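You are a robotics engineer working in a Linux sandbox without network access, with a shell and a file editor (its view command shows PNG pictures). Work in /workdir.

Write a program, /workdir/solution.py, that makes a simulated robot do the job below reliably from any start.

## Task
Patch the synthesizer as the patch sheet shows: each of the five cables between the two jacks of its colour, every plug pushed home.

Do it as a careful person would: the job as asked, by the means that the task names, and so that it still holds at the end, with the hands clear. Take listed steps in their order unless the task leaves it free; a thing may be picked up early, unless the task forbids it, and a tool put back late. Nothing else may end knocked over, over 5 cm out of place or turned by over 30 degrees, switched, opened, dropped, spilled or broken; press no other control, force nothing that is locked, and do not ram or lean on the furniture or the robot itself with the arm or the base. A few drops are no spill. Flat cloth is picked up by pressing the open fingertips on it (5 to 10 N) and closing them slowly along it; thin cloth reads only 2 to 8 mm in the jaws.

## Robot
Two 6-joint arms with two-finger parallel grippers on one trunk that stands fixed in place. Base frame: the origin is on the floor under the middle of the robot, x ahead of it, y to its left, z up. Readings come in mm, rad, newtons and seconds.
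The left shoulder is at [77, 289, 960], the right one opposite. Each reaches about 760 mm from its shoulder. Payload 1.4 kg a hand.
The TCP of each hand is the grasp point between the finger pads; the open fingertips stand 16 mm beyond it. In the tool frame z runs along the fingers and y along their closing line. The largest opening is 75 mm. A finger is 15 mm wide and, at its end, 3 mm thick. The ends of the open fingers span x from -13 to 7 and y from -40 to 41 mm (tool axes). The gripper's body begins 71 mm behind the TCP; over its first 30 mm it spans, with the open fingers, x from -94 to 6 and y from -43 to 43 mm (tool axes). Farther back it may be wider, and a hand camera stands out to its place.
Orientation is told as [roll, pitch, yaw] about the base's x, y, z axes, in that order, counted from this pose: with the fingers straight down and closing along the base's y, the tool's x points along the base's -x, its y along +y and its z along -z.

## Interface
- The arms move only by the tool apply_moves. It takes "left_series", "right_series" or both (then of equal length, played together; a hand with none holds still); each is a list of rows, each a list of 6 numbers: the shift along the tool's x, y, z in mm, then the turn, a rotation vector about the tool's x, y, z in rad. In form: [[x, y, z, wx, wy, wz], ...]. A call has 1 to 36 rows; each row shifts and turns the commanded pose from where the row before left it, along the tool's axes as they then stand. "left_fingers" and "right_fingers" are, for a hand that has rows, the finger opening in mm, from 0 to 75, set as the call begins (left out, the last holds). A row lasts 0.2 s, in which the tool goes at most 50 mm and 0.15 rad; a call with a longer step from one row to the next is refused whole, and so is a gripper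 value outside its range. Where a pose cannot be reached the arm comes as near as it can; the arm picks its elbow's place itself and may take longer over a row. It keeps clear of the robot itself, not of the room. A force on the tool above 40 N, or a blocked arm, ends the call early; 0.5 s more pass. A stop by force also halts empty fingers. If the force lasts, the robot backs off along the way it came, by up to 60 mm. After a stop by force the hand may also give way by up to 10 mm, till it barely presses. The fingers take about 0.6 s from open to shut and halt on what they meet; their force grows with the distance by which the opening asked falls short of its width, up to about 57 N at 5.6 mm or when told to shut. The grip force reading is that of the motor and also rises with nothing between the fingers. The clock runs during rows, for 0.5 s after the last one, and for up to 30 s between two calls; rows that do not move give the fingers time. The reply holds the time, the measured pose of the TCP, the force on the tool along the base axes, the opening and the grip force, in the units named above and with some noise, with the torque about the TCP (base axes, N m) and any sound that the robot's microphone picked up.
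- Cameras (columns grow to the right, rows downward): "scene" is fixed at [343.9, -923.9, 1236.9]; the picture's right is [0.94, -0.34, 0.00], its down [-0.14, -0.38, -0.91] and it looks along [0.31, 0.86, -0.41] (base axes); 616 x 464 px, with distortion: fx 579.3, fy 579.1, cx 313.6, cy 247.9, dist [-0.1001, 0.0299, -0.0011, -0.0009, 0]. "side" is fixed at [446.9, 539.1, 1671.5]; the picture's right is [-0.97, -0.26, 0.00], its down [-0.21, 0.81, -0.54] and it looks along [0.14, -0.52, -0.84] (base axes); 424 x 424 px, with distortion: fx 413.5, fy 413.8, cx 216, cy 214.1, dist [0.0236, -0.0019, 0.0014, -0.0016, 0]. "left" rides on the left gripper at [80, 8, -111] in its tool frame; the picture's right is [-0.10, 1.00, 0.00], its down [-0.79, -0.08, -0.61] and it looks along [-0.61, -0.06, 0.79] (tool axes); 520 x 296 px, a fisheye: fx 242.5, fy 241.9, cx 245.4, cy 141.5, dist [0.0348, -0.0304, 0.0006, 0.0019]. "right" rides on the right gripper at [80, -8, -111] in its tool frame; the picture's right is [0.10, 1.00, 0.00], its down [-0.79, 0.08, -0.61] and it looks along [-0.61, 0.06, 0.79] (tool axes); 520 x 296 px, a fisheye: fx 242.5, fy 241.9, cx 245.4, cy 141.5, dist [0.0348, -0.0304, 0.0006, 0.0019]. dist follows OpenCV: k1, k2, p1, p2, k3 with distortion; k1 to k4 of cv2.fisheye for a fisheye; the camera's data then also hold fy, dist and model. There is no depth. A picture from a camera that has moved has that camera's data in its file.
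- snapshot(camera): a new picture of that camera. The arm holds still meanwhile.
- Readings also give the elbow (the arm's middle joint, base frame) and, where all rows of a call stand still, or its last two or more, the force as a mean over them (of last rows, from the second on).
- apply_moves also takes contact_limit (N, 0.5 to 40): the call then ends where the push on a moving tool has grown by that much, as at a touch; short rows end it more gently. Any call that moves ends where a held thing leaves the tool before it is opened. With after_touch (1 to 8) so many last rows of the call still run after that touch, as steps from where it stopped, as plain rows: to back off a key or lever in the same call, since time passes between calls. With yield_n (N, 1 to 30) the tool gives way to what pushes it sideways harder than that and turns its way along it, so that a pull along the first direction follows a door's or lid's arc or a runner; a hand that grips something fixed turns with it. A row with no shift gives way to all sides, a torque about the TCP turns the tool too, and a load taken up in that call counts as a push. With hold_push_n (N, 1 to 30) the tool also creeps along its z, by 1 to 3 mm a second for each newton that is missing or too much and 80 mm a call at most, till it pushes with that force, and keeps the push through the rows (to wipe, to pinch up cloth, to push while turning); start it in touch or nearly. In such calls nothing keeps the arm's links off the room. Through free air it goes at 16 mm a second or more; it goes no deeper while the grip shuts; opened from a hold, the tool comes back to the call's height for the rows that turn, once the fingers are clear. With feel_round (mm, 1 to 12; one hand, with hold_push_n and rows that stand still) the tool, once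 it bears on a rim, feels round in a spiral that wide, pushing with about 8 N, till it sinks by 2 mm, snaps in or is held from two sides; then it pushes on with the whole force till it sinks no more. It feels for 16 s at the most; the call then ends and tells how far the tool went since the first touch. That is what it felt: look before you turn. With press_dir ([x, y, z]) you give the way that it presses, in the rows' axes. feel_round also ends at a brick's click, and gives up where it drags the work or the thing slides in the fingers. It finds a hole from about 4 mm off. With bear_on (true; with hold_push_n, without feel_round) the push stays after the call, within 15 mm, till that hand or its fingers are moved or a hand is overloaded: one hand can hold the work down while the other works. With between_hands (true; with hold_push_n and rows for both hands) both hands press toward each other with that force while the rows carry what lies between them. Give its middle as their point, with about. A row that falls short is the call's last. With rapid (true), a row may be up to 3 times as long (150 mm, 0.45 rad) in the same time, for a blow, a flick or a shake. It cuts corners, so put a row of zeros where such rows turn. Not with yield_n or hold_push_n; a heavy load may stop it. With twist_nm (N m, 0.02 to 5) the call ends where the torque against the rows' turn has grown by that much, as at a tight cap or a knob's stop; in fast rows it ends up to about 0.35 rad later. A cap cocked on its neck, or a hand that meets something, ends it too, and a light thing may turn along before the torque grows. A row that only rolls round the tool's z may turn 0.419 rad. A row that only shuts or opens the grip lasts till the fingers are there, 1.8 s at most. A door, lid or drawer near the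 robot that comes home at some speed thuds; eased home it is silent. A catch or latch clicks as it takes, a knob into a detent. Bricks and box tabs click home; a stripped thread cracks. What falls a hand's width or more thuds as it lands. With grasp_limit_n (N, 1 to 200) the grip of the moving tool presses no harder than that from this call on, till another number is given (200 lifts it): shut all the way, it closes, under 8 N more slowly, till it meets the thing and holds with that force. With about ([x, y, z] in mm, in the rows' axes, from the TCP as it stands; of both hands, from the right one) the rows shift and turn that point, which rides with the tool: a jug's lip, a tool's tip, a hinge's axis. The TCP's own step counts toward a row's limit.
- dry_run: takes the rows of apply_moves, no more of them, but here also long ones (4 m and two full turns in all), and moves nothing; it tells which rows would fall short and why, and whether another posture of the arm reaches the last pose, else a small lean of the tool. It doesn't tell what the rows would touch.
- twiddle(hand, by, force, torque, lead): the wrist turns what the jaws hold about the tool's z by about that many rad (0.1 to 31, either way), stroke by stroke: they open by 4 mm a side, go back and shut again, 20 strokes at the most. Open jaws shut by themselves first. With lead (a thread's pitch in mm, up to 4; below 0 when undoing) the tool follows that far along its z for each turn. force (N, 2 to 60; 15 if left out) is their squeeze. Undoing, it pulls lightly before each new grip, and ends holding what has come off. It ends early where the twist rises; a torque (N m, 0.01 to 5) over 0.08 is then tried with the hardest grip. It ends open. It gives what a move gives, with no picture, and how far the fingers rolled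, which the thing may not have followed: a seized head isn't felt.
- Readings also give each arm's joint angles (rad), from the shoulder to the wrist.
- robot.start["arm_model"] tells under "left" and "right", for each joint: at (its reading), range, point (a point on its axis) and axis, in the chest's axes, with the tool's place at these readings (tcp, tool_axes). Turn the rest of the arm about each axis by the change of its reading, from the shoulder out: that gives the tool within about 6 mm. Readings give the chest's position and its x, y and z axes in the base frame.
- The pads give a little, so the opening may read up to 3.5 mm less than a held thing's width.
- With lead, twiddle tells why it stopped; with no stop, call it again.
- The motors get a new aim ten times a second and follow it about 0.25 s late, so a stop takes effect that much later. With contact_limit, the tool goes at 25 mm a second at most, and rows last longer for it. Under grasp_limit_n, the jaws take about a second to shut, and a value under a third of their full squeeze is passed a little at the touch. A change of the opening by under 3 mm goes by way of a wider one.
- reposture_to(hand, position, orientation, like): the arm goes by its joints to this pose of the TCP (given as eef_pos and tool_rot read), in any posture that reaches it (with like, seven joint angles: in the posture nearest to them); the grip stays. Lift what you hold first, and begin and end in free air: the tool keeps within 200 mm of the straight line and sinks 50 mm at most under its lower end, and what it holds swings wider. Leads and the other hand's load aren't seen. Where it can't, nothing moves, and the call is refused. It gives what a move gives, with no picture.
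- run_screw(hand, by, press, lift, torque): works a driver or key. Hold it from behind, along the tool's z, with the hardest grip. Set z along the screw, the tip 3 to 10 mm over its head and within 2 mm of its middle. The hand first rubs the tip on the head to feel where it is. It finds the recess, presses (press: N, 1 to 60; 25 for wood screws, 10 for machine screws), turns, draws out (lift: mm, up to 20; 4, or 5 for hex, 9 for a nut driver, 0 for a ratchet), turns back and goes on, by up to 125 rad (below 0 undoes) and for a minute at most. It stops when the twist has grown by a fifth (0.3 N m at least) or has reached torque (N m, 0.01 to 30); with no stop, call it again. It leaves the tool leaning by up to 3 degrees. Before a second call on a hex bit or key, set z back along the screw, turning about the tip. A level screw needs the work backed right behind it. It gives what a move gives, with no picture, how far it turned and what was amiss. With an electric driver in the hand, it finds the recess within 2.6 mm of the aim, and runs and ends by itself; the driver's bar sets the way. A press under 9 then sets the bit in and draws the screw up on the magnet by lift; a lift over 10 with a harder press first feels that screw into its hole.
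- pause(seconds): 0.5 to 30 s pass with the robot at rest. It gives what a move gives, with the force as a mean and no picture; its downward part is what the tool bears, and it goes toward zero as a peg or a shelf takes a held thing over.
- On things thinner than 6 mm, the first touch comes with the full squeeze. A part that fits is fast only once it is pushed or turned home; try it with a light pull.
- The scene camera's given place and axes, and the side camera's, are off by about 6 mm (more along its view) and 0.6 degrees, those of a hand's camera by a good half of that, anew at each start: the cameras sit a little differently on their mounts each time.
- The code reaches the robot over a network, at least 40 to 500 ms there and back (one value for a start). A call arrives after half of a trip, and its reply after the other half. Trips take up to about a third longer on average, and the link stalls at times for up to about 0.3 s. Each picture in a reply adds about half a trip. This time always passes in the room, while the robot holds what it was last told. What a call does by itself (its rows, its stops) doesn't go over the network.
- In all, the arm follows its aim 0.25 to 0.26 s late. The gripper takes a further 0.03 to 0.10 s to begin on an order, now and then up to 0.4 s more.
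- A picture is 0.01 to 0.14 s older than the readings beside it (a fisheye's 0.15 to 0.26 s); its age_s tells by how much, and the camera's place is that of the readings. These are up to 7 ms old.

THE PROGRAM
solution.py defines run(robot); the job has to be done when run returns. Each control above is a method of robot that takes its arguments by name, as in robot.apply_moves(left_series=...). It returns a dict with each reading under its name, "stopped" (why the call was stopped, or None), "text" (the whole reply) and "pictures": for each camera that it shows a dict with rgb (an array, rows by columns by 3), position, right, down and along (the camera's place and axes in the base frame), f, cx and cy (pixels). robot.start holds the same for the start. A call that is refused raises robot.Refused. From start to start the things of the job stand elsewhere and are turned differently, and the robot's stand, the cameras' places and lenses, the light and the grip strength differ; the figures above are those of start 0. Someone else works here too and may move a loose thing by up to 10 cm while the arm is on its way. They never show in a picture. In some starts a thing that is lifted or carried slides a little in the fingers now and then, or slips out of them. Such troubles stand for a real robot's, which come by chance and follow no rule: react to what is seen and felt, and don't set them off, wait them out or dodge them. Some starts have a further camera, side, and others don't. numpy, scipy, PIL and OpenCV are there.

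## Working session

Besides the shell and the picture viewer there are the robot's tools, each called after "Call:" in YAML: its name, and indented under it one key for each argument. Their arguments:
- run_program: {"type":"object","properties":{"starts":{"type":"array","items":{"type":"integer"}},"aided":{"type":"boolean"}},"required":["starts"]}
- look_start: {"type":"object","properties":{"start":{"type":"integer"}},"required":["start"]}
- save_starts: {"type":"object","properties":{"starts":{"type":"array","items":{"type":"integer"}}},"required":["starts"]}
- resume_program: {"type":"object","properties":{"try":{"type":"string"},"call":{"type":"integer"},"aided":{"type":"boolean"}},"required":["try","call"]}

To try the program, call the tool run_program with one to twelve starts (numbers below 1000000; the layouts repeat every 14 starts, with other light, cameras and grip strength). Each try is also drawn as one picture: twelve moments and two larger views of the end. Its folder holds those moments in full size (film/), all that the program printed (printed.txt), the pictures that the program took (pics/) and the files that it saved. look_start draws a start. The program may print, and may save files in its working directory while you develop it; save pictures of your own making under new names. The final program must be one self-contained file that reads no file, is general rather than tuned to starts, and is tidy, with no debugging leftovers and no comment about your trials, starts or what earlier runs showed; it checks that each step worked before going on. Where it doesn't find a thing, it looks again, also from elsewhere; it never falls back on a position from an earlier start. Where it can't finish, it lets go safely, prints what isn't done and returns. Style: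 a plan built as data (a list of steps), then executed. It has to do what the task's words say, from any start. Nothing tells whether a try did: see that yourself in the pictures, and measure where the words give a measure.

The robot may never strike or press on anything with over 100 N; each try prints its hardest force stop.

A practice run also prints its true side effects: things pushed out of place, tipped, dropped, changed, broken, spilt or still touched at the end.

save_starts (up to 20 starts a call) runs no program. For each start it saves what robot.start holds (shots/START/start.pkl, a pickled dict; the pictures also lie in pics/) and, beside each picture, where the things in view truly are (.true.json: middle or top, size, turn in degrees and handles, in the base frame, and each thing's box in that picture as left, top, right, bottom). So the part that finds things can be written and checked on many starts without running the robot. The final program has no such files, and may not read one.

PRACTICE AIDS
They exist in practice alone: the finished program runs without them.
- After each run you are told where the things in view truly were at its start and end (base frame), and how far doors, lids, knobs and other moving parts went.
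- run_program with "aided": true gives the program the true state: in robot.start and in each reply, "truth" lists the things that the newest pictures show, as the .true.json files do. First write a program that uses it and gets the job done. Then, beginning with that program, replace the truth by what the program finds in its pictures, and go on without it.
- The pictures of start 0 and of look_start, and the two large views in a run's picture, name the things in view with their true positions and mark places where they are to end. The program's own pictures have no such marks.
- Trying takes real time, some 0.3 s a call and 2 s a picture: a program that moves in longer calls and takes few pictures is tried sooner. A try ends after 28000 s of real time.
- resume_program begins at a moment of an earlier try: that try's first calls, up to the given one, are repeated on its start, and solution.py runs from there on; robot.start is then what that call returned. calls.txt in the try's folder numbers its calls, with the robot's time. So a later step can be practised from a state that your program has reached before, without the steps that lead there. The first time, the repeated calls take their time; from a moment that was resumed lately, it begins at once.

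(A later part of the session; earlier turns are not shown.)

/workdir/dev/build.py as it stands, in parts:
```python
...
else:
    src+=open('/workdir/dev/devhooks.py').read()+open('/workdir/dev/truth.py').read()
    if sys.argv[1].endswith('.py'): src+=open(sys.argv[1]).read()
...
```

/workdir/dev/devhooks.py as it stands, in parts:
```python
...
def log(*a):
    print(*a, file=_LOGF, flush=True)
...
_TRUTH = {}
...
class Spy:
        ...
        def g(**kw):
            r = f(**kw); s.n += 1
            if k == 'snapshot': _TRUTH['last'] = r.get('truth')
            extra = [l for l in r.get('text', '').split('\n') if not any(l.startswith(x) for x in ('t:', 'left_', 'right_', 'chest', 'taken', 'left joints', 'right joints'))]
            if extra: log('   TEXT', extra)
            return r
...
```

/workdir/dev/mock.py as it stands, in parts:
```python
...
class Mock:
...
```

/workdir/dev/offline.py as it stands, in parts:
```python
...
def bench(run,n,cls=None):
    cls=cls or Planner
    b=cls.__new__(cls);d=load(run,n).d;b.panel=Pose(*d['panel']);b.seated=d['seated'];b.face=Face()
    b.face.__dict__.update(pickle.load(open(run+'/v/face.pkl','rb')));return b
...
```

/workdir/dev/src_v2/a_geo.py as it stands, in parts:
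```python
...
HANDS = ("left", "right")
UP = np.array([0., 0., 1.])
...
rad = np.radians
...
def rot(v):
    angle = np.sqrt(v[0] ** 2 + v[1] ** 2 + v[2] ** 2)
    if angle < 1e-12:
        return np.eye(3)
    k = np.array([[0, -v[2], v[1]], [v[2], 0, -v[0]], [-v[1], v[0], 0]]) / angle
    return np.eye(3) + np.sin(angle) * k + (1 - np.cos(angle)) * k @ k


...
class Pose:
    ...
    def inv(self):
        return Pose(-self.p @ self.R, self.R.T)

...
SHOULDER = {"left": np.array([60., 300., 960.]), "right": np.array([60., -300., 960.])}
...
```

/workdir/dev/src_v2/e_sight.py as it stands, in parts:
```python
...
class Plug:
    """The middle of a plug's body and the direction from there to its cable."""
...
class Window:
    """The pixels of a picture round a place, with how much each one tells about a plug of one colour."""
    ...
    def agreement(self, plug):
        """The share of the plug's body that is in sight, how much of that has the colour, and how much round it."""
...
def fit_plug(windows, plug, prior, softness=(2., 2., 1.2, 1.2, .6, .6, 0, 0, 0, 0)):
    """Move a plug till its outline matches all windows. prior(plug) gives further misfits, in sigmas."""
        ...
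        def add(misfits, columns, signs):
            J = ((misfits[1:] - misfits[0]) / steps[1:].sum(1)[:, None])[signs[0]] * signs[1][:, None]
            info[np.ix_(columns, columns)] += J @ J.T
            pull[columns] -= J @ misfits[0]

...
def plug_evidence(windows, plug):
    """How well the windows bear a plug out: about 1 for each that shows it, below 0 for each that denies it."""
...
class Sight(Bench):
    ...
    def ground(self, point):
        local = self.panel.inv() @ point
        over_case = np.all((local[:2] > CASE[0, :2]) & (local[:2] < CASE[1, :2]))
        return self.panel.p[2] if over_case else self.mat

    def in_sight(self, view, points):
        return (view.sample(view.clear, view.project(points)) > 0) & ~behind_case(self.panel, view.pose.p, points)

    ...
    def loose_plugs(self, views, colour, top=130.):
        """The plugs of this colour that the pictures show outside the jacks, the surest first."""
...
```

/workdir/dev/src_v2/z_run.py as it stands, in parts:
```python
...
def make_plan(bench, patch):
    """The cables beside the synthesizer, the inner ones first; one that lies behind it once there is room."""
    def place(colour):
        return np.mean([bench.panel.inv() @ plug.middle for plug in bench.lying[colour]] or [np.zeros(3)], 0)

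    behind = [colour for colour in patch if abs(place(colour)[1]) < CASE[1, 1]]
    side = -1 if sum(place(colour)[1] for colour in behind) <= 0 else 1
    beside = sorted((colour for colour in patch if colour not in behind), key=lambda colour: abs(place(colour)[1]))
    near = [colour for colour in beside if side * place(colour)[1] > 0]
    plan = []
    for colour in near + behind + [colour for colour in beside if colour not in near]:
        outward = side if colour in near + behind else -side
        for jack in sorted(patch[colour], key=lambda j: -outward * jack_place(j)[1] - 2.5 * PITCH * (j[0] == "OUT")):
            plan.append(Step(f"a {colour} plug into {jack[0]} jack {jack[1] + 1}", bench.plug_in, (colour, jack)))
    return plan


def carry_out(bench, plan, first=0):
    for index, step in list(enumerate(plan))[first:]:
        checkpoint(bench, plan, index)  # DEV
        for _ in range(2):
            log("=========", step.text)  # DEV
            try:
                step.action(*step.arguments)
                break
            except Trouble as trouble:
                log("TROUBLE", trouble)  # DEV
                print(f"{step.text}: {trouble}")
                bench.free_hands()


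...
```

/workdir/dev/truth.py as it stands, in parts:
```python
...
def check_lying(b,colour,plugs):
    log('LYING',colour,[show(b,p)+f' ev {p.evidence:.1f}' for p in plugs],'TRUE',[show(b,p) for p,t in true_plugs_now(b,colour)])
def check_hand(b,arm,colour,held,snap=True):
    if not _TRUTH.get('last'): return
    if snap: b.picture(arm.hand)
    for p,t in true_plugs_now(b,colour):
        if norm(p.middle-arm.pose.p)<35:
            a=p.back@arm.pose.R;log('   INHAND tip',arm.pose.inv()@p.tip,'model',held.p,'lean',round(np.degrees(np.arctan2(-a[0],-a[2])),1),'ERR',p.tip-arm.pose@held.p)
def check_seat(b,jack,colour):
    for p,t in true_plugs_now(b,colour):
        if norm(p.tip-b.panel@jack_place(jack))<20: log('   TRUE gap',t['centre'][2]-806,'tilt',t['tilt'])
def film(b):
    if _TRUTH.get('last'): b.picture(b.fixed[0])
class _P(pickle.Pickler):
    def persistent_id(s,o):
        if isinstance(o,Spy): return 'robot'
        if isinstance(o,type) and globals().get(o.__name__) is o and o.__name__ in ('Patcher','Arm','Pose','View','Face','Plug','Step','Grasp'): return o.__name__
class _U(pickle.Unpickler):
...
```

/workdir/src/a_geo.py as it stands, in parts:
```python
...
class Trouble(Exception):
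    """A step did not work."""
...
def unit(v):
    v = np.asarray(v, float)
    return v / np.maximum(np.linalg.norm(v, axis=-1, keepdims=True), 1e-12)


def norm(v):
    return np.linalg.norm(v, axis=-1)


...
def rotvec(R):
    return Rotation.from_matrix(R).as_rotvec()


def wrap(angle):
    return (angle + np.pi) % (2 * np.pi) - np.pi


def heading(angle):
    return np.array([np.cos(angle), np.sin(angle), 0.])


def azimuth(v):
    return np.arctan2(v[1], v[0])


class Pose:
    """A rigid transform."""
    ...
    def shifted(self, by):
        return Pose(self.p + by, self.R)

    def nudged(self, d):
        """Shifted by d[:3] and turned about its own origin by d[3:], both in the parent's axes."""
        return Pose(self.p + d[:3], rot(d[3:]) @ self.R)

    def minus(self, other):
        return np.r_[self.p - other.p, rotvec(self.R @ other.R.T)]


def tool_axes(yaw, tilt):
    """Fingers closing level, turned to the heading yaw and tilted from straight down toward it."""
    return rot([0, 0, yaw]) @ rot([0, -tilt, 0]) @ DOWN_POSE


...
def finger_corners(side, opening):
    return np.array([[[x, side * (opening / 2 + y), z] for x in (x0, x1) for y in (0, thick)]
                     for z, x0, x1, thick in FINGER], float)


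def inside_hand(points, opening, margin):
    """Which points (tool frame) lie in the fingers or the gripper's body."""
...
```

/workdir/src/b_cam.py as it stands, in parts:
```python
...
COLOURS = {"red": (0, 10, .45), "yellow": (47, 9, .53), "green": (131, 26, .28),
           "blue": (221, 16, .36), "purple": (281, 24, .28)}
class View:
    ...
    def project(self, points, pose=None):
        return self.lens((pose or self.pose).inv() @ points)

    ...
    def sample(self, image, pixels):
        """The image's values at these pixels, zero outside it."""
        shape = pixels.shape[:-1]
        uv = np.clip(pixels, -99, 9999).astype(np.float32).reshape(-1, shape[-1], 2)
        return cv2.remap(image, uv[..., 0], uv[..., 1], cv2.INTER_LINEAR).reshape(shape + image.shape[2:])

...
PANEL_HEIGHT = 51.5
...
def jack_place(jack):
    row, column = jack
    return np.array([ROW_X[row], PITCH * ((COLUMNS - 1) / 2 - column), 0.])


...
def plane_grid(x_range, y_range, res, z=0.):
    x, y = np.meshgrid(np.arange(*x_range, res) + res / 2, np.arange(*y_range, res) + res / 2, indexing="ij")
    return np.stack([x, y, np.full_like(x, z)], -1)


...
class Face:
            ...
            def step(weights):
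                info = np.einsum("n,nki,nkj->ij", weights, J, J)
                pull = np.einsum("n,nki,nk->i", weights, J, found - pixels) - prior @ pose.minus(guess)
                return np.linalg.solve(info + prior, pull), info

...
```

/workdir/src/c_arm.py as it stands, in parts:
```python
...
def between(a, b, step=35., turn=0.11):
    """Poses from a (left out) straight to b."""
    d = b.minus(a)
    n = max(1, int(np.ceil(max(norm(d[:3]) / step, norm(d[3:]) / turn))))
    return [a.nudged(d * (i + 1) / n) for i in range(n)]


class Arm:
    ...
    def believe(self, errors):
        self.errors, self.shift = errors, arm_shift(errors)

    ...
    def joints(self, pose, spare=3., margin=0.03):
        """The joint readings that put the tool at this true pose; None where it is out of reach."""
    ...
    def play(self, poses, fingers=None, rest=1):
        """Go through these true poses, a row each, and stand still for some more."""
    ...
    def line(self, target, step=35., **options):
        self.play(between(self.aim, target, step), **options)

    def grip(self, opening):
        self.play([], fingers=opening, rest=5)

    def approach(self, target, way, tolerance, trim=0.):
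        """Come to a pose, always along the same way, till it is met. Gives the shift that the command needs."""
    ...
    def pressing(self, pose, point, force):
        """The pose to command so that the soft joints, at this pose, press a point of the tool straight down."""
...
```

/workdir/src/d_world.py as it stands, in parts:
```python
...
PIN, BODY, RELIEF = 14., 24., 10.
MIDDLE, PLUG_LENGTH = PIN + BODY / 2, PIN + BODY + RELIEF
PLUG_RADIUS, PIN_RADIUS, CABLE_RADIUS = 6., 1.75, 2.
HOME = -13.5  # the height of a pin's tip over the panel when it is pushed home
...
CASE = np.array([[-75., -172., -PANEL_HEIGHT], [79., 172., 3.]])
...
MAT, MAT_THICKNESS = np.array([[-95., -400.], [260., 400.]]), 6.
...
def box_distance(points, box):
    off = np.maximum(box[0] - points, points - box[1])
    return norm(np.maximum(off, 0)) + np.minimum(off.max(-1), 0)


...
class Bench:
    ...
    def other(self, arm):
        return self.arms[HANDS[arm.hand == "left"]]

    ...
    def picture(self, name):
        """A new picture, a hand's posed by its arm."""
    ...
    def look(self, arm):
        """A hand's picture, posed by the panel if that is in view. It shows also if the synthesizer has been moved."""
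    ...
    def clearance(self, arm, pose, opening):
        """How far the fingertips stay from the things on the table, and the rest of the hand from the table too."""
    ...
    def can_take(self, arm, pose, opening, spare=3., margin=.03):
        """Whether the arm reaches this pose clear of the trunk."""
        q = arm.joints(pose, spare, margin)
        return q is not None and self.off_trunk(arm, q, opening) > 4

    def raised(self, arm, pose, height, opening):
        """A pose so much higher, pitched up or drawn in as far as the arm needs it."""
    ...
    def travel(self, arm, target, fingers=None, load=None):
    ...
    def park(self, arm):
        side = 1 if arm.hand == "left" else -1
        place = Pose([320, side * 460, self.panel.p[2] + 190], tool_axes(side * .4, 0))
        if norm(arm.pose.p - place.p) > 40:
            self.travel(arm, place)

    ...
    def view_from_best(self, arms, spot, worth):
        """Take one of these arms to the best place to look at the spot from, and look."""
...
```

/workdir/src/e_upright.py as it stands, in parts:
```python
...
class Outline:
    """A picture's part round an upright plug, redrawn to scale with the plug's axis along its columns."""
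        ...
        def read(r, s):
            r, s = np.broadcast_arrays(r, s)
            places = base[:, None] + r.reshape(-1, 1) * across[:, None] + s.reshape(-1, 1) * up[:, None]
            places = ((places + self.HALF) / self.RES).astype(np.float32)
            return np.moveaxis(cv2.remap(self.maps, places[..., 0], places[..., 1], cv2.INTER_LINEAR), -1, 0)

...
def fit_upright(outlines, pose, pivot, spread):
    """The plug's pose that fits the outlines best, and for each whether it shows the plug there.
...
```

```bash
cd /workdir; python3 - <<'E'
p='src/e_sight.py';s=open(p).read()
s=s.rstrip('\n')+'''

    def cable_on_mat(self, views, colour, least):
        """Points along a cable where at least so many pictures show it on the mat, and its direction at each."""
        grid = self.panel @ plane_grid(*MAT.T, 1.5, CABLE_RADIUS - PANEL_HEIGHT)
        shown, denied = np.zeros(grid.shape[:2]), np.zeros(grid.shape[:2])
        for view in views:
            seen = self.in_sight(view, grid) & (norm(grid - view.pose.p) < 450)
            value = view.sample(view.colour(colour), view.project(grid)) * seen
            shown += cv2.dilate(value, np.ones((3, 3))) > .35
            denied += cv2.erode(seen.astype(np.uint8), np.ones((7, 7))) * (cv2.dilate(value, np.ones((7, 7))) < .2)
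        cloud, points, tangents = grid[(shown >= least) & (shown > 2 * denied)], [], []
        for point in cloud[::3]:
            if all(norm(point - other) > 8 for other in points[-60:]):
                near = cloud[norm(cloud - point) < 9]
                if len(near) > 10:
                    spreads, axes = np.linalg.eigh(np.cov(near.T))
                    if spreads[2] > 2 * spreads[1]:
                        points.append(point + axes[:, 1] * ((near.mean(0) - point) @ axes[:, 1]))
                        tangents.append(axes[:, 2])
        return np.reshape(points, (-1, 3)), np.reshape(tangents, (-1, 3))
'''
open(p,'w').write(s)
E
cat > src/f_plan.py <<'E'


# ---------------------------------------------------------------- grasps
# A plug's pose has its origin at the pin's tip and its z axis toward the cable. In a grasp its y axis is the
# closing line, and lean is the angle from the pin to the fingers (above 0 with the camera on the pin's side).

FINGERS_FROM = 24.  # from the pin's tip to where the fingers begin
STEEP = rad(60)
SEATING_LEANS = range(45, 81, 5)
NARROW, WIDE = 20., 28.
HANGING_LEG = 210.  # how far the plugs hang below the middle of their cable

Seat = namedtuple("Seat", "cost turn mouth")


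def plug_pose(tip, back, roll=0.):
    """With no roll, the y axis is level and the x axis points down."""
    across = unit(np.cross(UP, back)) if abs(back[2]) < .999 else np.array([0., 1., 0.])
    across = rot(np.asarray(back) * roll) @ across
    return Pose(tip, np.array([np.cross(across, back), across, back]).T)


@functools.lru_cache(maxsize=1000)
def in_hand(lean, bite=PLUG_RADIUS):
    """A plug's pose in the tool frame when the fingertips reach past its axis by bite."""
    axes, side = rot([0, np.pi + lean, 0]), np.sign(lean)
    corners = finger_corners(1, 0)[0] @ axes
    return Pose(axes @ [side * ((side * corners[:, 0]).max() - bite), 0, corners[:, 2].min() - FINGERS_FROM], axes)


def fingertips(opening):
    return np.concatenate([finger_corners(side, opening)[0] for side in (-1, 1)])


def tips_at(point, axes):
    """The tool's pose with these axes that has the lowest part of the shut fingertips at this point."""
    tips = fingertips(0) @ axes.T
    return Pose(point - tips[tips[:, 2] < tips[:, 2].min() + .5].mean(0), axes)


class Touch:
    """A pose of a hand with its fingertips on the ground, or height above it."""

    def __init__(self, bench, arm, tool, opening, cost=0., height=0., away=UP):
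        self.bench, self.arm, self.tool, self.opening = bench, arm, tool, opening
        self.cost, self.height, self.away = cost, height, away

    def hover(self, height=40.):
        """A pose to come from and to go back to, pitched as little as the wrist allows; or None."""
        outward = heading(azimuth(self.tool.p - SHOULDER[self.arm.hand]))
        for pitch, way in itertools.product(rad([0, 6, 12, 18]), (-self.tool.R[:, 2], self.away, UP)):
            pose = Pose(self.tool.p + height * way, rot(pitch * np.cross(outward, UP)) @ self.tool.R)
            if (way[2] > .3 and self.bench.can_take(self.arm, pose, self.opening)
                    and min(self.bench.clearance(self.arm, pose, self.opening)) > 3):
                return pose
        return None


class Grasp(Touch):
    """A way for an arm to take a plug where it lies; the closing jaws turn the plug by skew."""

    def __init__(self, bench, arm, plug, lean, roll=0., skew=0.):
        self.plug, self.lean, self.roll, self.skew, self.direct = plug, lean, roll, skew, False
        self.point, back = plug.at(FINGERS_FROM + 5), rot([0, 0, skew]) @ plug.back
        pose = plug_pose(self.point - (FINGERS_FROM + 5) * back, back, roll + np.pi * (lean < 0))
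        height = ((pose @ in_hand(lean).inv() @ fingertips(2 * PLUG_RADIUS))[:, 2] - bench.ground(self.point)).min()
        self.bite = PLUG_RADIUS + min(height, 0) / max(abs(pose.R[2, 0]), .3)
        self.held = in_hand(lean, round(self.bite, 1))
        super().__init__(bench, arm, pose @ self.held.inv(), WIDE, 0., height, -np.sign(lean) * pose.R[:, 0])

    def again(self, plug):
        """The same grasp for a plug that lies a little differently."""
        grasp = Grasp(self.bench, self.arm, plug, self.lean, self.roll, self.skew)
        grasp.opening, grasp.direct = self.opening, self.direct
        return grasp


class Planner(Sight):
    """Chooses how to take, lay down and put in plugs."""

    def room_for(self, touch, others=(), spare=3.):
        """The hand's least clearance at this touch; below 0 if the arm cannot take it."""
        arm = touch.arm
        if not self.can_take(arm, touch.tool, touch.opening, spare):
            return -1
        on_case = self.ground(touch.tool @ [0, 0, 16]) > self.mat
        tips, rest = self.clearance(arm, touch.tool.shifted(8 * on_case * UP), touch.opening)
        room = min(3 * tips - 6, rest - 5)
        if room > 0 and len(others) and inside_hand(touch.tool.inv() @ others, touch.opening, PLUG_RADIUS).any():
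            room = 0
        return room if room < 0 or touch.hover() else -1

    # -- seating

    def seat_for(self, arm, held, jack, turns=rad(np.arange(-82.5, 83, 7.5)), slants=(0,)):
        """The plug's best pose at the jack's mouth for this hold, with its cost; or None."""
        place, front, seats = self.panel @ jack_place(jack), azimuth(self.panel.R[:, 0]), []
        for slant, turn in itertools.product(slants, turns):
            mouth = Pose(place, rot([0, 0, front + turn]) @ rot([0, slant, 0]))
            home, high = (mouth.shifted(h * UP) @ held.inv() for h in (HOME, 40))
            if self.can_take(arm, home, NARROW, 10, .1) and self.can_take(arm, high, NARROW, 5, .05):
                tips, rest = self.clearance(arm, home, NARROW)
                if tips > 1 and rest > -2:
                    cost = abs(turn) + .7 * abs(arm.joints(home)[4]) + 8 / min(rest + 6, 25) + 4 / min(tips, 7)
                    seats.append(Seat(cost + 30 * abs(slant), turn, mouth))
        return min(seats, key=lambda seat: seat.cost, default=None)

    def seating_costs(self, jack):
        """What it costs to put a plug into this jack, for each hand and lean (degrees) that can."""
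        seats = {(hand, lean): self.seat_for(arm, in_hand(rad(lean)), jack)
                 for hand, arm in self.arms.items() for lean in SEATING_LEANS}
        return {key: seat.cost + 2 * abs(rad(key[1]) - STEEP) for key, seat in seats.items() if seat}

    # -- taking a plug

    def choose_grasp(self, plug, seating, others=()):
        """The best way to take a plug, or None. A direct grasp can go into the jack as it is."""
        flat, options, best = max(1 - 1.5 * abs(plug.back[2]), 0), [], None
        rolls = range(-45, 46, 5) if flat > .5 else range(-180, 180, 15)
        leans = [*SEATING_LEANS, *range(90, 141, 10), *range(-40, -141, -10)]
        for hand, lean, roll, skew in itertools.product(HANDS, leans, rolls, (0, -12, 12, -24, 24)):
            if norm(plug.middle - SHOULDER[hand]) < 800:
                cost = seating.get((hand, lean), 9 + abs(abs(lean) - 80) / 60) + abs(roll) * flat / 40 + abs(skew) / 15
                options.append((cost, hand, lean, roll, skew))
        for cost, hand, lean, roll, skew in sorted(options):
            if best and cost > best.cost:
                break
            grasp = Grasp(self, self.arms[hand], plug, rad(lean), rad(roll), rad(skew))
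            grasp.direct = (hand, lean) in seating and grasp.bite > 3.5
            cost += .7 * (PLUG_RADIUS - grasp.bite) + 7 * ((hand, lean) in seating and not grasp.direct)
            if grasp.bite < .8 or best and cost > best.cost:
                continue
            for grasp.opening, extra in ((WIDE, 0), (NARROW, 1.5)):
                room = self.room_for(grasp, others)
                if room >= 0:
                    grasp.cost = cost + extra + 12 / (min(room, 20) + 3) - .5
                    best = grasp if best is None or grasp.cost < best.cost else best
                    break
        if best:  # DEV
            log(f"grasp {best.arm.hand} lean {np.degrees(best.lean):.0f} roll {np.degrees(best.roll):.0f} skew {np.degrees(best.skew):.0f} bite {best.bite:.1f} direct {best.direct} cost {best.cost:.1f} room {self.room_for(best, others):.1f} open {best.opening}")  # DEV
        return best

    def stages(self, seating, start, anchor, others):
        """Places to lay a plug that comes from start, with their costs, such that it can be taken in a direct grasp.

        With an anchor, where its other end is seated, the plug should point away from there.
        """
        options = []
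        for x, y, turn in itertools.product(range(-55, 130, 20), range(-370, 371, 20), rad(np.arange(-180, 180, 15))):
            plug = Plug(self.panel @ [x, y, PLUG_RADIUS - PANEL_HEIGHT], self.panel.R @ heading(turn))
            from_case = box_distance(np.array([x, y, -20]), CASE)
            cost = norm(plug.middle - start) / 200 + 60 / max(from_case - 20, 1)
            if anchor is None:
                cost += abs(turn) + abs(x + 40) / 40 + abs(y) / 100
            else:
                needed = norm(plug.at(90) - anchor) + 70
                cost += 1.5 * abs(wrap(azimuth(anchor - plug.middle) - azimuth(plug.back)))
                cost += abs(needed - 250) / 40 + 99 * (needed > 320)
            if cost < 25 and len(others):
                cost += max(70 - cdist(others, [plug.middle, plug.at(120)]).min(), 0) / 10
            options.append((cost, plug))
        for cost, plug in sorted(options, key=lambda option: option[0])[:1200]:
            for (hand, lean), extra in sorted(seating.items(), key=lambda item: item[1]):
                takes = (Grasp(self, self.arms[hand], plug, rad(lean), 0, skew) for skew in (0, -.25, .25))
                if all(self.room_for(take) > 3 for take in takes):
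                    yield cost + extra, plug
                    break

    def choose_lay(self, arm, lean, stages):
        """The grasp in which to lay down a plug that is held with this lean; or None."""
        lays = ((cost, Grasp(self, arm, plug, lean)) for cost, plug in stages)
        lays = list(itertools.islice(((cost, lay) for cost, lay in lays if self.room_for(lay) > 3), 12))
        best = min(lays, key=lambda option: option[0], default=(0, None))
        if best[1]:  # DEV
            log(f"stage cost {best[0]:.1f} at {self.panel.inv() @ best[1].plug.middle} heading {np.degrees(azimuth(best[1].plug.back @ self.panel.R)):.0f}")  # DEV
        return best[1]

    # -- taking a cable

    def pinch_at(self, arm, point, tangent, margin):
        """The best way to close the fingertips on a cable on the mat, with this margin of reach and room; or None."""
        point, best = np.r_[point[:2], self.mat], None
        for turn in rad(np.arange(-60, 61, 7.5)):
            yaw = azimuth(point - SHOULDER[arm.hand]) + turn
            skew = np.arcsin(abs(np.cross(heading(yaw), tangent)[2]))
            for tilt in rad(np.arange(12, 57, 4)) if skew < rad(42) else ():
                touch = Touch(self, arm, tips_at(point, tool_axes(yaw, tilt)), WIDE)
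                room = self.room_for(touch, spare=margin)
                if room >= margin - 3:
                    touch.cost = 2 * skew + tilt + 12 / (min(room, 20) + 3)
                    best = touch if best is None or touch.cost < best.cost else best
                    break
        return best

    def choose_pinch(self, points, tangents, off_middle):
        """The best way to take a cable near its middle, or None."""
        pinches = []
        for i, arm in itertools.product(np.flatnonzero(off_middle < 22), self.arms.values()):
            pinch = self.pinch_at(arm, points[i], tangents[i], 6)
            if pinch:
                pinch.cost += off_middle[i] / 10
                pinches.append(pinch)
        best = min(pinches, key=lambda pinch: pinch.cost, default=None)
        if best:  # DEV
            log(f"pinch {best.arm.hand} at {self.panel.inv() @ best.tool @ [6, 0, 16]} tilt {np.degrees(np.arccos(-best.tool.R[2, 2])):.0f} yaw {np.degrees(azimuth(best.tool.R[:, 2])):.0f} cost {best.cost:.1f} room {self.room_for(best):.0f}")  # DEV
        return best

    def choose_drag(self, points, off_middle):
        """Touches along which a fingertip draws the middle of a cable to where it is easy to pinch; or None."""
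        options = []
        for i, arm, turn, length in itertools.product(np.flatnonzero(off_middle < 30), self.arms.values(),
                                                      rad(np.arange(-75, 76, 15)), (45, 70, 95)):
            way = heading(azimuth(SHOULDER[arm.hand] - points[i]) + turn)
            start = np.r_[(points[i] - 13 * way)[:2], self.mat]
            if norm(points - start).min() > 10 and norm(start - SHOULDER[arm.hand]) < 752:
                cost = off_middle[i] / 10 + length / 50 + norm(start - SHOULDER[arm.hand]) / 15
                options.append((cost, arm, start, way, length))
        for _, arm, start, way, length in sorted(options, key=lambda option: option[0])[:150]:
            end = start + (length + 13) * way
            pinch = self.pinch_at(arm, end, way, 15)
            outward = azimuth(start - SHOULDER[arm.hand])
            hooks = [Touch(self, arm, tips_at(start, tool_axes(outward + turn, tilt) @ rot([0, 0, roll])), 0, abs(roll) + tilt)
                     for turn, tilt, roll in itertools.product(rad([0, -15, 15]), rad(range(30, 66, 5)), rad(range(-80, 81, 20)))]
            hooks = (hook for hook in sorted(hooks, key=lambda hook: hook.cost) if self.room_for(hook, spare=6) > 4)
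            for hook in itertools.islice(hooks, 6) if pinch else ():
                turn = rotvec(pinch.tool.R @ hook.tool.R.T)
                path = [Touch(self, arm, tips_at(start + share * (end - start), rot(share * turn) @ hook.tool.R), 0)
                        for share in np.linspace(0, 1, 16)]
                if all(self.room_for(touch) > 1 for touch in path):
                    log(f"drag {arm.hand} from {self.panel.inv() @ start} to {self.panel.inv() @ end} cost {hook.cost:.1f} tilt {np.degrees(np.arccos(-hook.tool.R[2, 2])):.0f}")  # DEV
                    return path
        return None

    def choose_lane(self, pinch, stages):
        """Poses along which a cable that hangs from this pinch is laid out, plugs first; or None."""
        arm, tilt, lanes = pinch.arm, np.arccos(-pinch.tool.R[2, 2]), []
        for cost, plug in itertools.islice(stages, 60):
            first = np.r_[plug.at(-12)[:2], self.mat]
            for turn, more in itertools.product(rad([90, -90, 75, -75, 60, -60, 45, -45]), (0, .2, .4)):
                axes = rot(more * np.cross(plug.back, UP)) @ tool_axes(azimuth(plug.back) + turn, tilt)
                path = [tips_at(first + ahead * plug.back + (HANGING_LEG - ahead) * UP, axes) for ahead in range(-30, 180, 20)]
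                path.append(path[-1].shifted(25 * plug.back - 8 * UP))
                if (all(self.can_take(arm, pose, WIDE) and min(self.clearance(arm, pose, WIDE)) > 12 for pose in path)
                        and Touch(self, arm, path[-1], WIDE).hover()):
                    lanes.append((cost + 4 * abs(np.cos(turn)) + 2 * more, plug, path))
                    break
        best = min(lanes, key=lambda lane: lane[0], default=None)
        if best:  # DEV
            log(f"lane cost {best[0]:.1f} at {self.panel.inv() @ best[1].middle} heading {np.degrees(azimuth(best[1].back @ self.panel.R)):.0f} yaw {np.degrees(azimuth(best[2][0].R[:, 2])):.0f}")  # DEV
        return best and best[1:]
E
cat > src/g_work.py <<'E'


# ---------------------------------------------------------------- the work

# Places round the synthesizer to look at for loose plugs (panel frame).
ZONES = np.array([[-30, 280, -45], [-30, -280, -45], [175, -20, -45], [0, 0, 10], [-105, 0, -45],
                  [130, 260, -45], [130, -260, -45]])
HANGING = 370.  # how high a plug is lifted for its whole cable to follow
# How a held plug may differ from what is expected: shifts along its axes, then its axis toward its x and y.
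HOLD_SPREAD = np.array([3, 2.5, 5, .15, .03])
# Where the pin is tried, one try after the other (mm from the jack's middle).
PROBES = ((0, 0, 0), (0, 0, 0), (-1.3, 0, 0), (0, 1.3, 0), (0, -1.3, 0), (1.3, 0, 0))


def differs(eyes, spot, views):
    """From 0 to 1, how much a look from these eyes adds to the earlier looks at the spot."""
    angles = [np.arccos(np.clip(unit(eyes - spot) @ unit(view.pose.p - spot), -1, 1)) for view in views]
    return np.min([np.ones(len(eyes))] + [(angle / rad(45)) ** 2 for angle in angles], 0)


class Patcher(Planner):
    """Finds, takes and seats plugs."""

    def __init__(self, robot):
        super().__init__(robot)
        self.lying = {colour: [] for colour in COLOURS}  # where loose plugs were last seen
        self.pushed = set()  # the jacks whose plugs were found home
        self.held = None  # the held plug's pose in the tool frame

    # -- finding

    def look_at(self, spot, views):
        """Add a picture of a spot on the table to these views, from a new direction."""
        earlier = [view for view in views if self.in_sight(view, spot[None])[0] and norm(view.pose.p - spot) < 380]

        def worth(eyes, jacks):
            steepness = np.minimum(unit(eyes - spot)[:, 2] / .7, 1) ** 2
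            return differs(eyes, spot, earlier) * steepness * (1 + np.minimum(jacks, 6) / 8) / np.maximum(norm(eyes - spot), 230)

        view = self.view_from_best(self.arms.values(), spot, worth)
        if view:
            views.append(view)

    def survey(self):
        views = []
        for spot in self.panel @ ZONES[[0, 2, 1]]:
            for _ in range(2):
                self.look_at(spot, views)
        for colour in COLOURS:
            self.lying[colour] = self.loose_plugs(views, colour)
            check_lying(self, colour, self.lying[colour])  # DEV
        return views

    def locate(self, colour):
        """Look for a colour's loose plugs: where they were last seen, then all round. Gives the pictures."""
        spots, views = list(self.panel @ ZONES), []
        if self.lying[colour]:
            last = np.mean([plug.middle for plug in self.lying[colour]], 0)
            spots = [last] + sorted(spots, key=lambda spot: norm(spot - last))
        for spot in spots:
            for _ in range(2):
                self.look_at(spot, views)
            plugs = self.loose_plugs(views[-6:], colour)
            doubtful = [plug for plug in plugs if plug.evidence < 1.25]
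            if doubtful:
                self.look_at(doubtful[0].middle, views)
                plugs = self.loose_plugs(views[-6:], colour)
            plugs = [plug for plug in plugs if plug.evidence > 1.1]
            check_lying(self, colour, plugs)  # DEV
            if plugs:
                self.lying[colour] = plugs
                return views[-6:]
        raise Trouble(f"no loose {colour} plug is in sight")

    def trace(self, colour, views):
        """Points along a loose cable, its direction at each, and about how far each is from its middle."""
        ends = [plug.middle for plug in self.lying[colour]]
        for least in (1, 2):
            points, tangents = self.cable_on_mat(views, colour, least)
            from_ends = cdist(points, ends).min(1)
            if least == 1 and len(points):
                for _ in range(2):
                    self.look_at(points[from_ends.argmax()], views)
        log("trace", len(points), len(points) and (from_ends.max(), self.panel.inv() @ points[from_ends.argmax()]))  # DEV
        return points, tangents, max(from_ends.max(initial=0), 130) - from_ends

    def in_the_way(self, plug):
        """Points on the other loose plugs."""
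        return np.array([other.at(s) for plugs in self.lying.values() for other in plugs
                         if norm(other.middle - plug.middle) > 10 for s in (PIN, MIDDLE, PIN + BODY)])

    def stages_for(self, colour, seating, start):
        """The places to lay a plug of this colour, clear of the other cables, and where its other end is seated."""
        anchor = next((self.panel @ jack_place(jack) for jack in self.seated if self.seated[jack] == colour), None)
        others = np.array([plug.at(s) for other in COLOURS if other != colour
                           for plug in self.lying[other] for s in range(0, 200, 40)])
        return self.stages(seating, start, anchor, others), anchor

    # -- taking and laying down

    def refit(self, grasp, colour):
        """The grasp, corrected by a look from the hand that hovers over the plug."""
        before = grasp.plug
        view = self.picture(grasp.arm.hand)
        view.doubt = .3

        def prior(plug):
            return np.r_[(plug.middle - before.middle) / [3, 3, 1], (plug.back - before.back) / [.15, .15, .05]]

        windows = [Window(view, colour, self.panel, before.middle)]
        plug = fit_plug(windows, before, prior)
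        evidence = plug_evidence(windows, plug)
        log(f"refit by {plug.middle - before.middle} turn {np.degrees(wrap(azimuth(plug.back) - azimuth(before.back))):.0f} evidence {evidence:.2f} {windows[0].agreement(plug)}")  # DEV
        if evidence < 0:
            raise Trouble("the plug is no longer where it was seen")
        refitted = grasp.again(plug)
        fits = evidence > .3 and self.can_take(grasp.arm, refitted.tool, grasp.opening, 0, 0) and refitted.hover()
        return refitted if fits else grasp

    def set_down(self, touch, force):
        """Bring the hand from its hover to a touch. Gives the shift that the command needs there."""
        arm, hover = touch.arm, touch.hover()
        near = touch.tool.nudged(.2 * hover.minus(touch.tool))
        arm.line(near, step=10, rest=2)
        trim = .7 * (near.p - arm.pose.p) * [1, 1, 0]
        if arm.joints(touch.tool.shifted(trim - 2 * UP), 0, 0) is None:
            trim = np.zeros(3)
        target = touch.tool.shifted(trim)
        if touch.height < 1.5:
            target = arm.pressing(target.shifted(-2 * UP), [0, 0, 16], force)
        arm.line(target, step=4, rest=2)
        log("set down off by", arm.pose.minus(touch.tool) * [1, 1, 1, 57, 57, 57])  # DEV
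        return trim

    def take(self, grasp, colour):
        """Pick a plug up."""
        arm = grasp.arm
        self.park(self.other(arm))
        self.travel(arm, grasp.hover(), fingers=grasp.opening)
        grasp = self.refit(grasp, colour)
        self.set_down(grasp, 3)
        arm.grip(0)
        if not 7 < arm.opening < 14:
            opening = arm.opening
            self.let_go(arm, grasp.opening, grasp.hover())
            raise Trouble(f"the plug's body is not in the jaws (they read {opening:.1f} mm)")
        self.holder, self.held = arm, grasp.held
        arm.line(grasp.hover(), step=15, rest=2)
        check_hand(self, arm, colour, grasp.held)  # DEV
        self.check_grip()

    def check_grip(self):
        if not 7 < self.holder.opening < 14:
            raise Trouble("the plug has slipped")

    def let_go(self, arm, opening, backoff):
        arm.grip(opening)
        self.holder = self.held = None
        arm.line(backoff, step=12)

    def lay(self, colour, seating):
        """Lay the held plug down where it is easy to take; a cable with both ends loose comes along whole."""
        arm, tip, back = self.holder, self.held.p, self.held.R[:, 2]
        stages, anchor = self.stages_for(colour, seating, arm.pose.p)
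        lay = self.choose_lay(arm, np.arctan2(-back[0], -back[2]), stages)
        if lay is None:
            raise Trouble("there is no good place to lay the plug down")
        if anchor is None:
            aside = np.cross(UP, lay.plug.back)
            aside *= np.sign(aside @ (lay.point - self.panel.p))
            for pose, height in ((arm.pose, HANGING + self.mat - arm.pose.p[2]), (lay.tool.shifted(55 * aside), HANGING),
                                 (lay.tool.shifted(50 * aside + 120 * lay.plug.back), HANGING / 2)):
                self.travel(arm, self.raised(arm, pose, height, 12), load=tip)
                film(self)  # DEV
        self.travel(arm, lay.hover(), load=tip)
        self.check_grip()
        self.set_down(lay, 1)
        self.let_go(arm, NARROW, lay.hover())
        self.lying[colour] = [lay.plug]
        film(self)  # DEV

    def lay_by_the_middle(self, pinch, colour, seating):
        """Lift a loose cable by its middle and lay it out where its plugs are easy to take. Tells whether it could."""
        arm = pinch.arm
        lane = self.choose_lane(pinch, self.stages_for(colour, seating, pinch.tool.p)[0])
        if lane is None:
            return False
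        plug, path = lane
        self.park(self.other(arm))
        self.travel(arm, pinch.hover(), fingers=pinch.opening)
        self.set_down(pinch, 4)
        arm.grip(0)
        self.holder = arm
        arm.line(pinch.hover(), step=10, rest=2)
        film(self, arm)  # DEV
        if arm.opening < .4:
            raise Trouble("the fingertips missed the cable")
        for pose in (pinch.tool, path[0]):
            self.travel(arm, self.raised(arm, pose, HANGING_LEG + 100 + self.mat - pose.p[2], 0))
            film(self)  # DEV
        self.lying[colour] = [plug]
        arm.line(path[0], step=15, rest=12)
        film(self)  # DEV
        arm.play([pose for a, b in zip(path, path[1:]) for pose in between(a, b, 15)], rest=2)
        film(self)  # DEV
        self.let_go(arm, WIDE, Touch(self, arm, path[-1], WIDE).hover())
        film(self)  # DEV
        return True

    def drag(self, path):
        """Slide the shut fingertips over the mat, and a cable with them."""
        arm = path[0].arm
        self.park(self.other(arm))
        self.travel(arm, path[0].hover(), fingers=0)
        trim = self.set_down(path[0], 2)
        film(self, arm)  # DEV
        arm.play([arm.pressing(touch.tool.shifted(trim - 2 * UP), [0, 0, 16], 2) for touch in path[1:]], rest=2)
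        film(self, arm)  # DEV
        arm.line(path[-1].tool.shifted(25 * UP), step=8)

    def fetch(self, colour, jack):
        """Get a plug of this colour into a hand so that it can go into the jack."""
        for _ in range(6):
            views = self.locate(colour)
            seating, place = self.seating_costs(jack), self.panel @ jack_place(jack)
            grasps = [self.choose_grasp(plug, seating, self.in_the_way(plug)) for plug in self.lying[colour]]
            grasp = min(filter(None, grasps), key=lambda g: g.cost + norm(g.point - place) / 25, default=None)
            if grasp and grasp.direct:
                self.take(grasp, colour)
                self.lying[colour] = [plug for plug in self.lying[colour] if plug is not grasp.plug] or [grasp.plug]
                return
            if colour not in self.seated.values():
                points, tangents, off_middle = self.trace(colour, views)
                pinch = self.choose_pinch(points, tangents, off_middle)
                if pinch and self.lay_by_the_middle(pinch, colour, seating):
                    continue
                path = None if pinch or grasp and grasp.bite > 4 else self.choose_drag(points, off_middle)
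                if path:
                    self.drag(path)
                    continue
            if grasp is None:
                raise Trouble(f"no hand gets at the {colour} plug")
            self.take(grasp, colour)
            self.lay(colour, seating)
        raise Trouble("the plug cannot be brought into a good grasp")

    # -- seating

    def watch(self, arm, spot, views):
        """A picture of a spot just over the panel from this arm, as much from the side as the others allow."""
        def worth(eyes, jacks):
            way = unit(eyes - spot)
            value = differs(eyes * [1, 1, 1], spot, views) * np.minimum(jacks, 8) * (jacks > 4) * norm(way[:, :2]) ** 2
            if self.holder:
                value *= .3 + abs(way @ self.holder.pose.R[:, 1])
            return value * np.clip((way[:, 2] - .15) / .2, 0, 1) / norm(eyes - spot)

        return self.view_from_best([arm], spot, worth)

    def fit_hold(self, colour, view, outlines, spread):
        """Fit the held plug to a new picture and to earlier outlines. Gives the outlines that show it."""
        self.check_grip()
        if view is None or view.doubt > 1.5:
            return outlines
        tried = outlines + [Outline(view, colour, self.holder.pose, self.held)]
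        held, shown = fit_upright(tried, self.held, FINGERS_FROM + 6, spread)
        axis = held.R[:, 2]  # DEV
        log(f"hold {held.p} was {self.held.p} lean {np.degrees(np.arctan2(-axis[0], -axis[2])):.1f} side {np.degrees(axis[1]):.1f} {shown} from {self.panel.inv() @ view.pose.p}")  # DEV
        if not shown[-1]:
            return outlines
        self.held = held
        check_hand(self, self.holder, colour, held, False)  # DEV
        return list(itertools.compress(tried, shown))

    def measure_hold(self, colour):
        """Find how the plug sits in the hand, from two looks of the other. Gives the outlines."""
        arm, views, outlines = self.holder, [], []
        for _ in range(4):
            view = self.watch(self.other(arm), arm.pose @ self.held @ [0, 0, PIN + 2], views)
            views += [view] if view else []
            outlines = self.fit_hold(colour, view, outlines, HOLD_SPREAD)
            if len(outlines) > 1:
                break
        if not outlines:
            raise Trouble("the plug does not show in the hand")
        return outlines

    def line_up(self, colour, mouth, outlines):
        """Bring the pin just over the jack, as the other hand's camera sees it. Gives the shift that the command needs."""
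        arm, trim = self.holder, 0.
        for _ in range(3):
            trim = arm.approach(mouth.shifted(5 * UP) @ self.held.inv(), UP, .6, trim)
            before = self.held
            self.fit_hold(colour, self.look(self.other(arm)), outlines[:-1], HOLD_SPREAD / 2)
            if norm(((arm.pose @ self.held.p) - (arm.pose @ before.p))[:2]) < .6:
                break
        return trim

    def enter(self, colour, mouth, trim):
        """Let the pin down into the jack, lightly. Tells whether it is in."""
        arm = self.holder
        tool = (mouth @ self.held.inv()).shifted(trim)
        arm.play([arm.pressing(tool.shifted(h * UP), self.held.p, max(-h / 2.5, 0)) for h in (3, 1, -1, -3, -5, -7)], rest=3)
        log("enter tip", arm.pose @ self.held.p - mouth.p, arm.force)  # DEV
        if (arm.pose @ self.held.p - mouth.p)[2] > -1.5:
            return False
        before = self.held
        self.fit_hold(colour, self.look(self.other(arm)), [], np.array([.7, .7, 3, .03, .01]))
        depth, self.held = -(arm.pose @ self.held.p - mouth.p)[2], before
        log("seen depth", depth)  # DEV
        return depth > 2.5

    def push_home(self, mouth):
        """Push straight down, harder and harder, till the plug snaps in."""
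        arm, held = self.holder, self.held
        entered = arm.pose @ held.p

        def at(height):
            return Pose([*entered[:2], mouth.p[2] + height], mouth.R) @ held.inv()

        arm.heard = ""
        for force in range(5, 27, 3):
            depth = max((arm.pose @ held.p - mouth.p)[2] - 1.5, HOME - 3)
            arm.line(arm.pressing(at(depth), held.p, force), rest=3)
            log("push", force, "tip", arm.pose @ held.p - mouth.p, arm.force, arm.heard)  # DEV
            if "snap" in arm.heard or (force > 13 and depth > -7):
                break
        arm.line(at(max((arm.pose @ held.p - mouth.p)[2], HOME)), rest=2)
        return "snap" in arm.heard

    def withdraw(self):
        """Let go of a plug that stands in a jack."""
        arm = self.holder
        self.let_go(arm, NARROW, self.raised(arm, arm.pose @ Pose([0, 0, -22]), 6, NARROW))
        arm.line(self.raised(arm, arm.pose @ Pose([0, 0, -15]), 55, NARROW), step=20)

    def insert(self, colour, jack):
        """Carry the held plug to its jack and push it in. Tells whether it snapped."""
        arm, slants = self.holder, rad([0, -2, 2, -4, 4])
        for probe in PROBES:
            seat = self.seat_for(arm, self.held, jack, slants=slants)
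            if seat is None:
                raise Trouble("the plug sits too badly in the hand to reach its jack")
            log("mouth turn", np.degrees(seat.turn), seat.cost)  # DEV
            over = seat.mouth.shifted(16 * UP) @ self.held.inv()
            if norm(over.p - arm.pose.p) > 25 or norm(over.minus(arm.pose)[3:]) > .3:
                self.park(self.other(arm))
                self.travel(arm, over.shifted(24 * UP), load=self.held.p)
            arm.line(over, step=8, rest=3)
            outlines = self.measure_hold(colour)
            measured = self.seat_for(arm, self.held, jack, seat.turn + rad([0, -7.5, 7.5]), slants)
            if measured is None or norm(measured.mouth.p - seat.mouth.p) > 5:
                continue
            mouth = measured.mouth.shifted(measured.mouth.R @ probe)
            if self.enter(colour, mouth, self.line_up(colour, mouth, outlines)):
                snapped = self.push_home(mouth)
                self.withdraw()
                return snapped
            arm.line(arm.pose.shifted(12 * UP), step=6)
        raise Trouble("the pin does not find the jack")

    def gap_at(self, views, jack, colour):
        """How far the plug in a jack stands from home, and the evidence that there is one."""
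        place, fits = self.panel @ jack_place(jack), []

        def prior(plug):
            return np.r_[(plug.tip - place)[:2] / .4, (plug.tip[2] - place[2] - HOME) / 8, plug.back[:2] / .05]

        windows = [Window(view, colour, self.panel, place + 18 * UP) for view in views]
        for gap in (0, 6):
            plug = fit_plug(windows, Plug(place + (HOME + MIDDLE + gap) * UP, UP), prior)
            fits.append((plug_evidence(windows, plug), plug.tip[2] - place[2] - HOME))
        evidence, gap = max(fits)
        log(f"gap {jack} {gap:.1f} evidence {evidence:.2f} of {len(views)}")  # DEV
        check_seat(self, jack, colour)  # DEV
        return gap, evidence

    def inspect(self, arm, jack, colour, views):
        """How far the plug in a jack stands from home; None if there is none. New pictures are added to views."""
        for _ in range(3):
            if views:
                gap, evidence = self.gap_at(views, jack, colour)
                if evidence > .5:
                    return gap
            view = self.watch(arm, self.panel @ jack_place(jack) + 8 * UP, views)
            views += [view] if view else []
        return None

    def push_again(self, jack, gap):
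        """Take hold of a plug that stands in its jack, and push it home. Gives the arm and whether it snapped."""
        colour = self.seated.pop(jack)
        seating = self.seating_costs(jack)
        hand, lean = min(seating, key=seating.get, default=(None, None))
        seat = hand and self.seat_for(self.arms[hand], in_hand(rad(lean)), jack)
        self.seated[jack] = colour
        if seat is None:
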